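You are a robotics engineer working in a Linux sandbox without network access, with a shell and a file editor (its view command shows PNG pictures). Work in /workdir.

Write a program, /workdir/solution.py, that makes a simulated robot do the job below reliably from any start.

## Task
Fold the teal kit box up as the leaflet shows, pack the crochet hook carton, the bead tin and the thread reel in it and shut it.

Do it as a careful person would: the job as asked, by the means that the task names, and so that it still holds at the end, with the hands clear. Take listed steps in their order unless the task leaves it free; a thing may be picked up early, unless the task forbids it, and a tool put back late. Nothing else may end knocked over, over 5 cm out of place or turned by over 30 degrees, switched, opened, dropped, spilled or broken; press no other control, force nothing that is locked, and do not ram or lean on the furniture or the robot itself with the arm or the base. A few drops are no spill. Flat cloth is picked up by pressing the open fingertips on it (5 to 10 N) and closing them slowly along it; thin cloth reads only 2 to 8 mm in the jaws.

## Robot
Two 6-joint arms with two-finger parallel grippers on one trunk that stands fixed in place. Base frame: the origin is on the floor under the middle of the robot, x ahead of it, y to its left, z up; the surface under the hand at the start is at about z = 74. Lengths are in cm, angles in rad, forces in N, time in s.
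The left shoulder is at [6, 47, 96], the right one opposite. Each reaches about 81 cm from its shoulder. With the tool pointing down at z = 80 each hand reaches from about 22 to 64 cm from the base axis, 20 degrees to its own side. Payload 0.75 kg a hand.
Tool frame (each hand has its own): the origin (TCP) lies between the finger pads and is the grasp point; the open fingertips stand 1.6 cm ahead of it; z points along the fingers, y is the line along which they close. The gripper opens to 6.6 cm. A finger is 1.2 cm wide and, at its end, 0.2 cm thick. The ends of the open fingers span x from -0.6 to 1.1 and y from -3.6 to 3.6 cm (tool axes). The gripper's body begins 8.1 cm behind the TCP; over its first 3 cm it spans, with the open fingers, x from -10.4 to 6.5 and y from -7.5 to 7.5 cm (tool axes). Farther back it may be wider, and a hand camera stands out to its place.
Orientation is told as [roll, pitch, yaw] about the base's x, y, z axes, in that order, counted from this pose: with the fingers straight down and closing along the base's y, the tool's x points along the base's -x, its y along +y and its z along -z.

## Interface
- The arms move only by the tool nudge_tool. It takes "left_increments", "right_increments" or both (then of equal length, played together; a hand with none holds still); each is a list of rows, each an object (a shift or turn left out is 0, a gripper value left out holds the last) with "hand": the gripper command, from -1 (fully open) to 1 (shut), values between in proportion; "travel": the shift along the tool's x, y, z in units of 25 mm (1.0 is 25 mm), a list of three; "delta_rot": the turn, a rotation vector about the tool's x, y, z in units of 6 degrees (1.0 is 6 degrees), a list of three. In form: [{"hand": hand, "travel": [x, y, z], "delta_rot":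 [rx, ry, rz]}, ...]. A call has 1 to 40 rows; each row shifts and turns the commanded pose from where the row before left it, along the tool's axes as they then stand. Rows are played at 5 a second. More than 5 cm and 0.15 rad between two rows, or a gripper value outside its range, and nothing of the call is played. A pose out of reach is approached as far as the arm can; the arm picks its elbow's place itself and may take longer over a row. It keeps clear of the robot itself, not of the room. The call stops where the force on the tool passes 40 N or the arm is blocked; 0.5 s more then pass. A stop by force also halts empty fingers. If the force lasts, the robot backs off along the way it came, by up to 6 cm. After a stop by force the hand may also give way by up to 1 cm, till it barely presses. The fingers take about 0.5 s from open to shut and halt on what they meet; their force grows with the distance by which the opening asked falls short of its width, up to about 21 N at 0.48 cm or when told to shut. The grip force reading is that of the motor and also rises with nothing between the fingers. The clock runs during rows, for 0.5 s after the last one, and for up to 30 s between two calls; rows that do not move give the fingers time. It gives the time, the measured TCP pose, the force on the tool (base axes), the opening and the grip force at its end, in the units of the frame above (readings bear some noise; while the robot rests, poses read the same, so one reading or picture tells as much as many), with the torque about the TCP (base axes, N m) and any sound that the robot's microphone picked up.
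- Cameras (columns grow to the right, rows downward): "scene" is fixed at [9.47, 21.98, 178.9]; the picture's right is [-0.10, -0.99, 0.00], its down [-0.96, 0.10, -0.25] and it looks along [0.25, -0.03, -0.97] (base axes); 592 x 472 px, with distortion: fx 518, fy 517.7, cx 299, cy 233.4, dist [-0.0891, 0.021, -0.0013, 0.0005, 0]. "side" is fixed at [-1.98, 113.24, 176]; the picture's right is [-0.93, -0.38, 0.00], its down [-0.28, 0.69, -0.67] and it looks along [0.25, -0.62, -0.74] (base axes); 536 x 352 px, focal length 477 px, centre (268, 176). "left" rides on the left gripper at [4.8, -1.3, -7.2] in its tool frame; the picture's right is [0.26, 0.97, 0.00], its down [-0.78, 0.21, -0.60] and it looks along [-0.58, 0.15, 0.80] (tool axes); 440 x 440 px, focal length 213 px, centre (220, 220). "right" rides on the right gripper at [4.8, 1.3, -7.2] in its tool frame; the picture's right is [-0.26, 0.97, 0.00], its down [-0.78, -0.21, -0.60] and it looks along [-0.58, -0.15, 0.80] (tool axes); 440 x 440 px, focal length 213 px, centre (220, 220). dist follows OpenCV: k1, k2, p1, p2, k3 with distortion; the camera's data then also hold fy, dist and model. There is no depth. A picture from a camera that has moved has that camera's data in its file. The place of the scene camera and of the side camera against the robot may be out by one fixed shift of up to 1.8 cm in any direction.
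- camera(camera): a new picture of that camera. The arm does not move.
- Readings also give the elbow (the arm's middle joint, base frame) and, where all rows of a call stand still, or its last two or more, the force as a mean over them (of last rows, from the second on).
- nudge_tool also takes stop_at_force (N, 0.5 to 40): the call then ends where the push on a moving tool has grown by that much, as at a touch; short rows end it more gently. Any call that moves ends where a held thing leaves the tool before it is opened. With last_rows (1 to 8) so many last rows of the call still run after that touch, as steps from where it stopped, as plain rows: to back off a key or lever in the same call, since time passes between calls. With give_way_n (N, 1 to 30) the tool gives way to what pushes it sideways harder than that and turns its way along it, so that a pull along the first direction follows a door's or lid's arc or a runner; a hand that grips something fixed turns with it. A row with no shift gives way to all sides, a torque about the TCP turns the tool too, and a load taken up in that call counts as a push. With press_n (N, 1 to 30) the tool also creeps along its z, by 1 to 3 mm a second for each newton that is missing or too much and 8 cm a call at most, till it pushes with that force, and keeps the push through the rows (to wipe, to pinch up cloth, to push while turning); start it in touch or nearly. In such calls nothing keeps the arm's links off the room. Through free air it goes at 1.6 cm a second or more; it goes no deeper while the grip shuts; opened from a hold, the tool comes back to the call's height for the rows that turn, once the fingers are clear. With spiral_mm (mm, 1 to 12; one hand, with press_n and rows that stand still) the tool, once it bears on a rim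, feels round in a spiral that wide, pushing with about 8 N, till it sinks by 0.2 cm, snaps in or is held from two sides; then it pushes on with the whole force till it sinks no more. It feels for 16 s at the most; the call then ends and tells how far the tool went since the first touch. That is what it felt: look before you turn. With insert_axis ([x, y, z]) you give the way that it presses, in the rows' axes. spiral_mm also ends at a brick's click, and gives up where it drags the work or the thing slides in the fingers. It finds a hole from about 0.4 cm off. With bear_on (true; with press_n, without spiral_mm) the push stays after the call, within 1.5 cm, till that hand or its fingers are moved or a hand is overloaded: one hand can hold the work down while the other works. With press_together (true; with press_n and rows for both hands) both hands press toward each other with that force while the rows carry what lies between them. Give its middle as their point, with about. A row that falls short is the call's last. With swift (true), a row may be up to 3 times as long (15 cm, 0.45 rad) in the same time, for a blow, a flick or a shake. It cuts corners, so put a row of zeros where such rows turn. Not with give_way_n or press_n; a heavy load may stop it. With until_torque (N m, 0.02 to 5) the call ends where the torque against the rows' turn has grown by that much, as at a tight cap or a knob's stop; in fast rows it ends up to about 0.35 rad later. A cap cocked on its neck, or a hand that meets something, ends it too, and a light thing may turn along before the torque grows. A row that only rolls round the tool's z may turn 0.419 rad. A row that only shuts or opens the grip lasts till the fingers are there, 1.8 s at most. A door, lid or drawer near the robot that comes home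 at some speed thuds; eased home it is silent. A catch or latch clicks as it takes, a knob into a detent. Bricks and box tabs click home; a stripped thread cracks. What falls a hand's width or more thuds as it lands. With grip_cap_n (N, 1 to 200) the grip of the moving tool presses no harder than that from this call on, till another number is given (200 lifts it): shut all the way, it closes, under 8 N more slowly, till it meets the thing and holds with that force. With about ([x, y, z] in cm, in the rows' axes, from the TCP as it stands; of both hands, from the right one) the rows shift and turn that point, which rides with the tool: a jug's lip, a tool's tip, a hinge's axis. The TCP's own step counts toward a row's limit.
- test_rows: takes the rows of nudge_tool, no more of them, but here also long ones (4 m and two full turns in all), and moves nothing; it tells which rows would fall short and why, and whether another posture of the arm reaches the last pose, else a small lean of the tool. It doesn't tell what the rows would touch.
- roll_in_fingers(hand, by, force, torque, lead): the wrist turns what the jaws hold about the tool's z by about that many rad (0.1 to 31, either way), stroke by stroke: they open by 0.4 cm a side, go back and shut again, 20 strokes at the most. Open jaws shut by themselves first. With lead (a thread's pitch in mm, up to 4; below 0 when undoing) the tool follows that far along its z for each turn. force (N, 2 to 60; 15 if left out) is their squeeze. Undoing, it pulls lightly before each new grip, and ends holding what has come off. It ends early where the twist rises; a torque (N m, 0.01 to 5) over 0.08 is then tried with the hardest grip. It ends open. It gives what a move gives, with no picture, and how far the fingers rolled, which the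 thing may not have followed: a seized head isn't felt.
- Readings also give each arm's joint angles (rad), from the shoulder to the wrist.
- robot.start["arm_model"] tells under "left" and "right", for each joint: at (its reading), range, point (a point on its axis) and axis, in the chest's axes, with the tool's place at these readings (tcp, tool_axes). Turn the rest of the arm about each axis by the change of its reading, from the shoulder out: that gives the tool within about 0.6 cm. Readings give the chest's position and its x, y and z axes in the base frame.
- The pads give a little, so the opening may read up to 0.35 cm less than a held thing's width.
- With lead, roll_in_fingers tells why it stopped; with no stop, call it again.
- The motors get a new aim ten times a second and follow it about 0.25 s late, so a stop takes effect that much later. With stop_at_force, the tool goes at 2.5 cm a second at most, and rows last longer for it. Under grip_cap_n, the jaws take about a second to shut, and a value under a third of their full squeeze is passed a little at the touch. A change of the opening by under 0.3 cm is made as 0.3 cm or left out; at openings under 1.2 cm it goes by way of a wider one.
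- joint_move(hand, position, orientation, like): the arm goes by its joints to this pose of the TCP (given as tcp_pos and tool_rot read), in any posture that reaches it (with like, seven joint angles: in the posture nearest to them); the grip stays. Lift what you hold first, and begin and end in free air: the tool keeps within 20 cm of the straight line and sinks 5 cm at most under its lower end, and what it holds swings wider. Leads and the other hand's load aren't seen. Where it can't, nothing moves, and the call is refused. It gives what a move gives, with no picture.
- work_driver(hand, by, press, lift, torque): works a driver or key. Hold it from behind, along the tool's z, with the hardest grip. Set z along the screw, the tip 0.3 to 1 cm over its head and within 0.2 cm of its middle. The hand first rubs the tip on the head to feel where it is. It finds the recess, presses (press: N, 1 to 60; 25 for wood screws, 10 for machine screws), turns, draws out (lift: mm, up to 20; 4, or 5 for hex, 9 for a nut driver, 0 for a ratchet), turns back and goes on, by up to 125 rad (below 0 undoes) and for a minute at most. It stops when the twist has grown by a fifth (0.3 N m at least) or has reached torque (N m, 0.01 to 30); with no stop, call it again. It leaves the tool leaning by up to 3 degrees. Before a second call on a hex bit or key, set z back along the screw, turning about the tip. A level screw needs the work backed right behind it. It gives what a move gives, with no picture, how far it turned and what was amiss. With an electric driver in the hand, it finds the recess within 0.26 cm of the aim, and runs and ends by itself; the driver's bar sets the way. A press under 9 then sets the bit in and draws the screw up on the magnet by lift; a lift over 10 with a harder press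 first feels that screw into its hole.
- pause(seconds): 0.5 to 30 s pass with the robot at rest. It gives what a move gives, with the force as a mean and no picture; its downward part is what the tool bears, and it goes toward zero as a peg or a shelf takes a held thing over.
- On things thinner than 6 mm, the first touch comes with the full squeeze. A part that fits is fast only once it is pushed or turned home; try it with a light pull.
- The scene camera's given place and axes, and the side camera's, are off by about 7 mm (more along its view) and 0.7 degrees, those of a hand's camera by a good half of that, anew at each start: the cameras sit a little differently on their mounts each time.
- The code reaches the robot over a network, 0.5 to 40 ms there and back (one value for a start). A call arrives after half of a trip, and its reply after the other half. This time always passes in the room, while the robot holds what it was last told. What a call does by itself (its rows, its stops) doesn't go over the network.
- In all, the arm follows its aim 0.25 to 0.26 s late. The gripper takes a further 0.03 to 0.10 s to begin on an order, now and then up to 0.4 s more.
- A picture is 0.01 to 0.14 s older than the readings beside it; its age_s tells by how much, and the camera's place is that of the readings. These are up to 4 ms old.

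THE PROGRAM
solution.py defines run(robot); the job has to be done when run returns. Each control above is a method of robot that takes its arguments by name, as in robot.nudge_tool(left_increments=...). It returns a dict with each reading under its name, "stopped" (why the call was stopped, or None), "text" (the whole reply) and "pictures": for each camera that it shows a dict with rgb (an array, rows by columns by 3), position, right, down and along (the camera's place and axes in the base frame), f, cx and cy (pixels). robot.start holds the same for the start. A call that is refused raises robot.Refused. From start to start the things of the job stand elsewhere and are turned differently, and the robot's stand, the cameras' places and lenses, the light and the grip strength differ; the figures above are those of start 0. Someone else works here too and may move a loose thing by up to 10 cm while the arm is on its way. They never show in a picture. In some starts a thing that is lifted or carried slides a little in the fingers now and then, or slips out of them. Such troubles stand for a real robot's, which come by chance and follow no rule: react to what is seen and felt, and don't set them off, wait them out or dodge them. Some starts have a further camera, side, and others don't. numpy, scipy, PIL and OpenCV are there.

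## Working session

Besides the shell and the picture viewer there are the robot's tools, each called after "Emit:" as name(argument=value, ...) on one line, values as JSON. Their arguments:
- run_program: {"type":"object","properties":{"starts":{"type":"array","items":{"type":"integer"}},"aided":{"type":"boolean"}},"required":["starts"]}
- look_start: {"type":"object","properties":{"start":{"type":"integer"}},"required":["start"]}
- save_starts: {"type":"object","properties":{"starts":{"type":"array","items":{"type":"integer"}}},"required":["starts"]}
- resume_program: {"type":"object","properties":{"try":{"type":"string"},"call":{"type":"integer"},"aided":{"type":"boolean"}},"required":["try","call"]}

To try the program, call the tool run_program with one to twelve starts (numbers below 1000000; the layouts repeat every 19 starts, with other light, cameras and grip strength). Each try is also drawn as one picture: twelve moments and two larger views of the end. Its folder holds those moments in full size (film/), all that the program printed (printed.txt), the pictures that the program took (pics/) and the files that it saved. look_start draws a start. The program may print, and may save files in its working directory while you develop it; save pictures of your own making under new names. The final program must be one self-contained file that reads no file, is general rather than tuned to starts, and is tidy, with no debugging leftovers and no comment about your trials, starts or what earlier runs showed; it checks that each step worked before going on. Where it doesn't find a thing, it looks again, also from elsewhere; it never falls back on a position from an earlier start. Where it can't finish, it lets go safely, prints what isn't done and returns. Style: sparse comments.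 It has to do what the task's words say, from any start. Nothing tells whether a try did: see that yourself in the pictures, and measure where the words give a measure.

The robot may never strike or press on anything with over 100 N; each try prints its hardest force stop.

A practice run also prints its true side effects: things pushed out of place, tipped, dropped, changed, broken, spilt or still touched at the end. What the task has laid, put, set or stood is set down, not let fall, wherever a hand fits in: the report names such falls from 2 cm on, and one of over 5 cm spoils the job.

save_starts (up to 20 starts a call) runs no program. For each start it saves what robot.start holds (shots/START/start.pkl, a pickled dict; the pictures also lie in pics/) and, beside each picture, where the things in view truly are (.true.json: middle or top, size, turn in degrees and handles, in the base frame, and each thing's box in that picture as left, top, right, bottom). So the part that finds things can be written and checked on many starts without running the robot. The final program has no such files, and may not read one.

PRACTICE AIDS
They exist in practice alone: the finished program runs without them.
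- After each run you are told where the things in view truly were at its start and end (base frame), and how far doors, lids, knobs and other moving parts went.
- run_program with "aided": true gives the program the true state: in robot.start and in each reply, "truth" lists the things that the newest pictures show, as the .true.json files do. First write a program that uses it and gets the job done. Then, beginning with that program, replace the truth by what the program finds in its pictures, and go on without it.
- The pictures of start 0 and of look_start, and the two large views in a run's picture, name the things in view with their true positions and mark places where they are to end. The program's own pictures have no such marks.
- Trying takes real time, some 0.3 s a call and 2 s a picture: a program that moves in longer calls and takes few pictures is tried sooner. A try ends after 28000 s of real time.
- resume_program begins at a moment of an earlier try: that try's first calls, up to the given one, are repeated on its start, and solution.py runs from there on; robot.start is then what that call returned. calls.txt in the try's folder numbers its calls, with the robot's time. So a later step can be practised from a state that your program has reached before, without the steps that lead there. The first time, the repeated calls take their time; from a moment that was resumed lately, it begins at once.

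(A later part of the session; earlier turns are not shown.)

View /tmp/ends2.png

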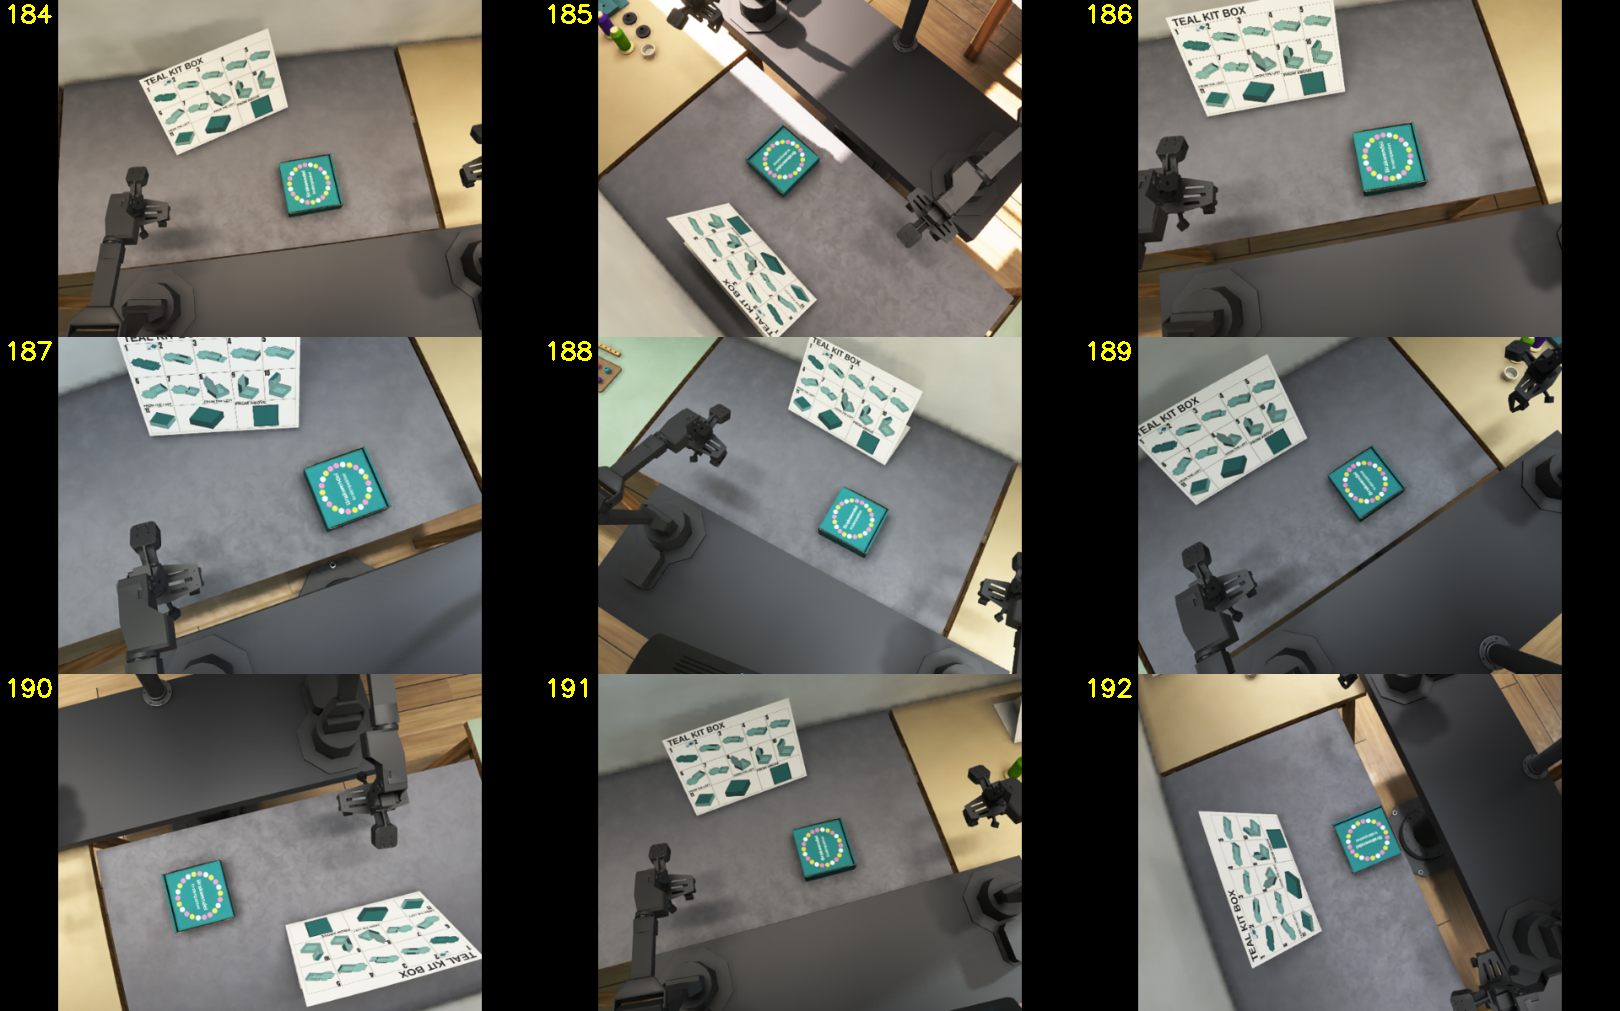

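View /workdir/runs/107_start190/film.png

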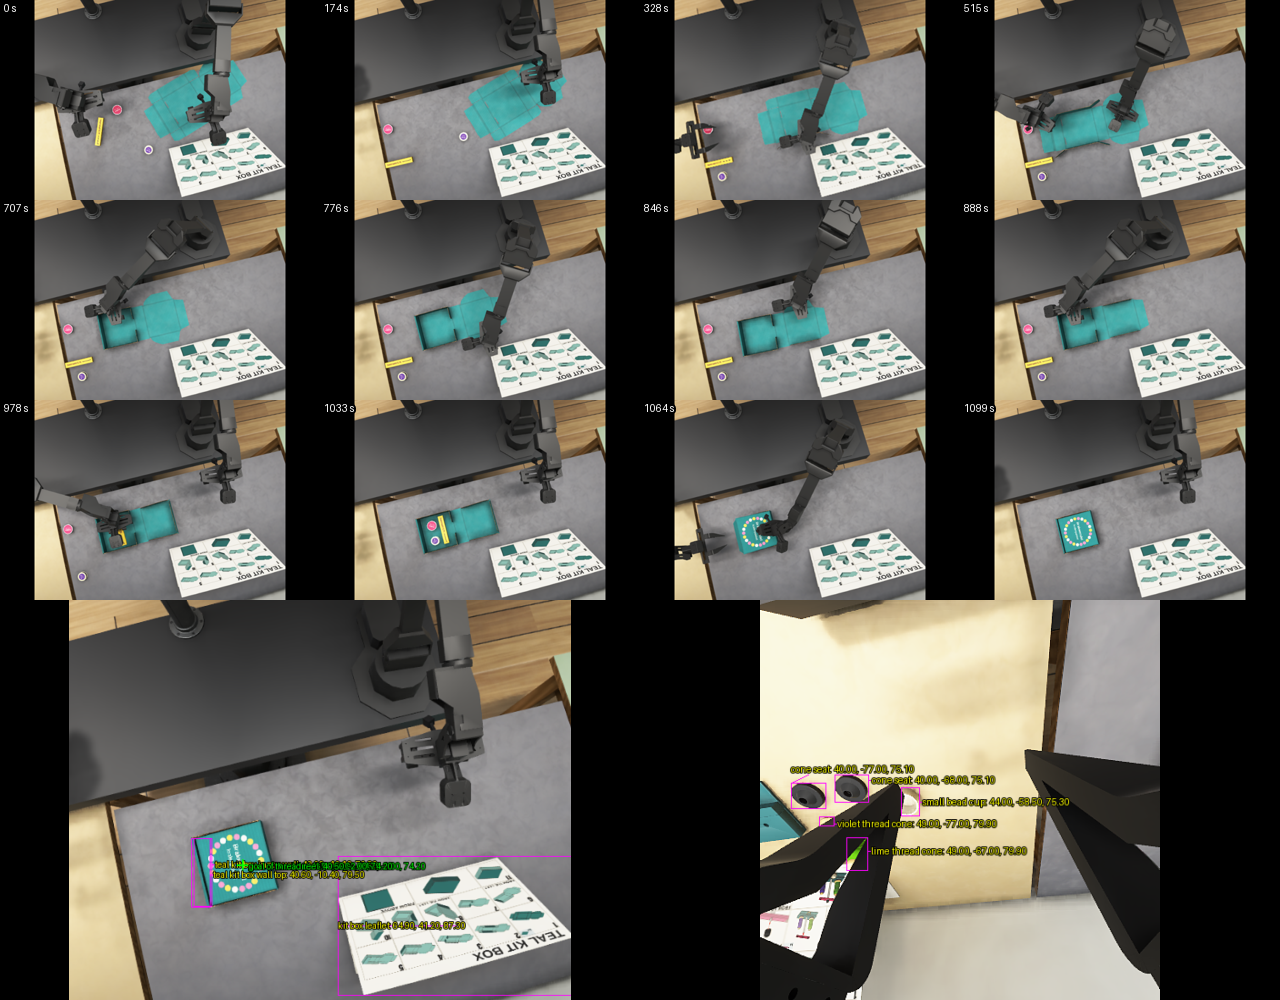

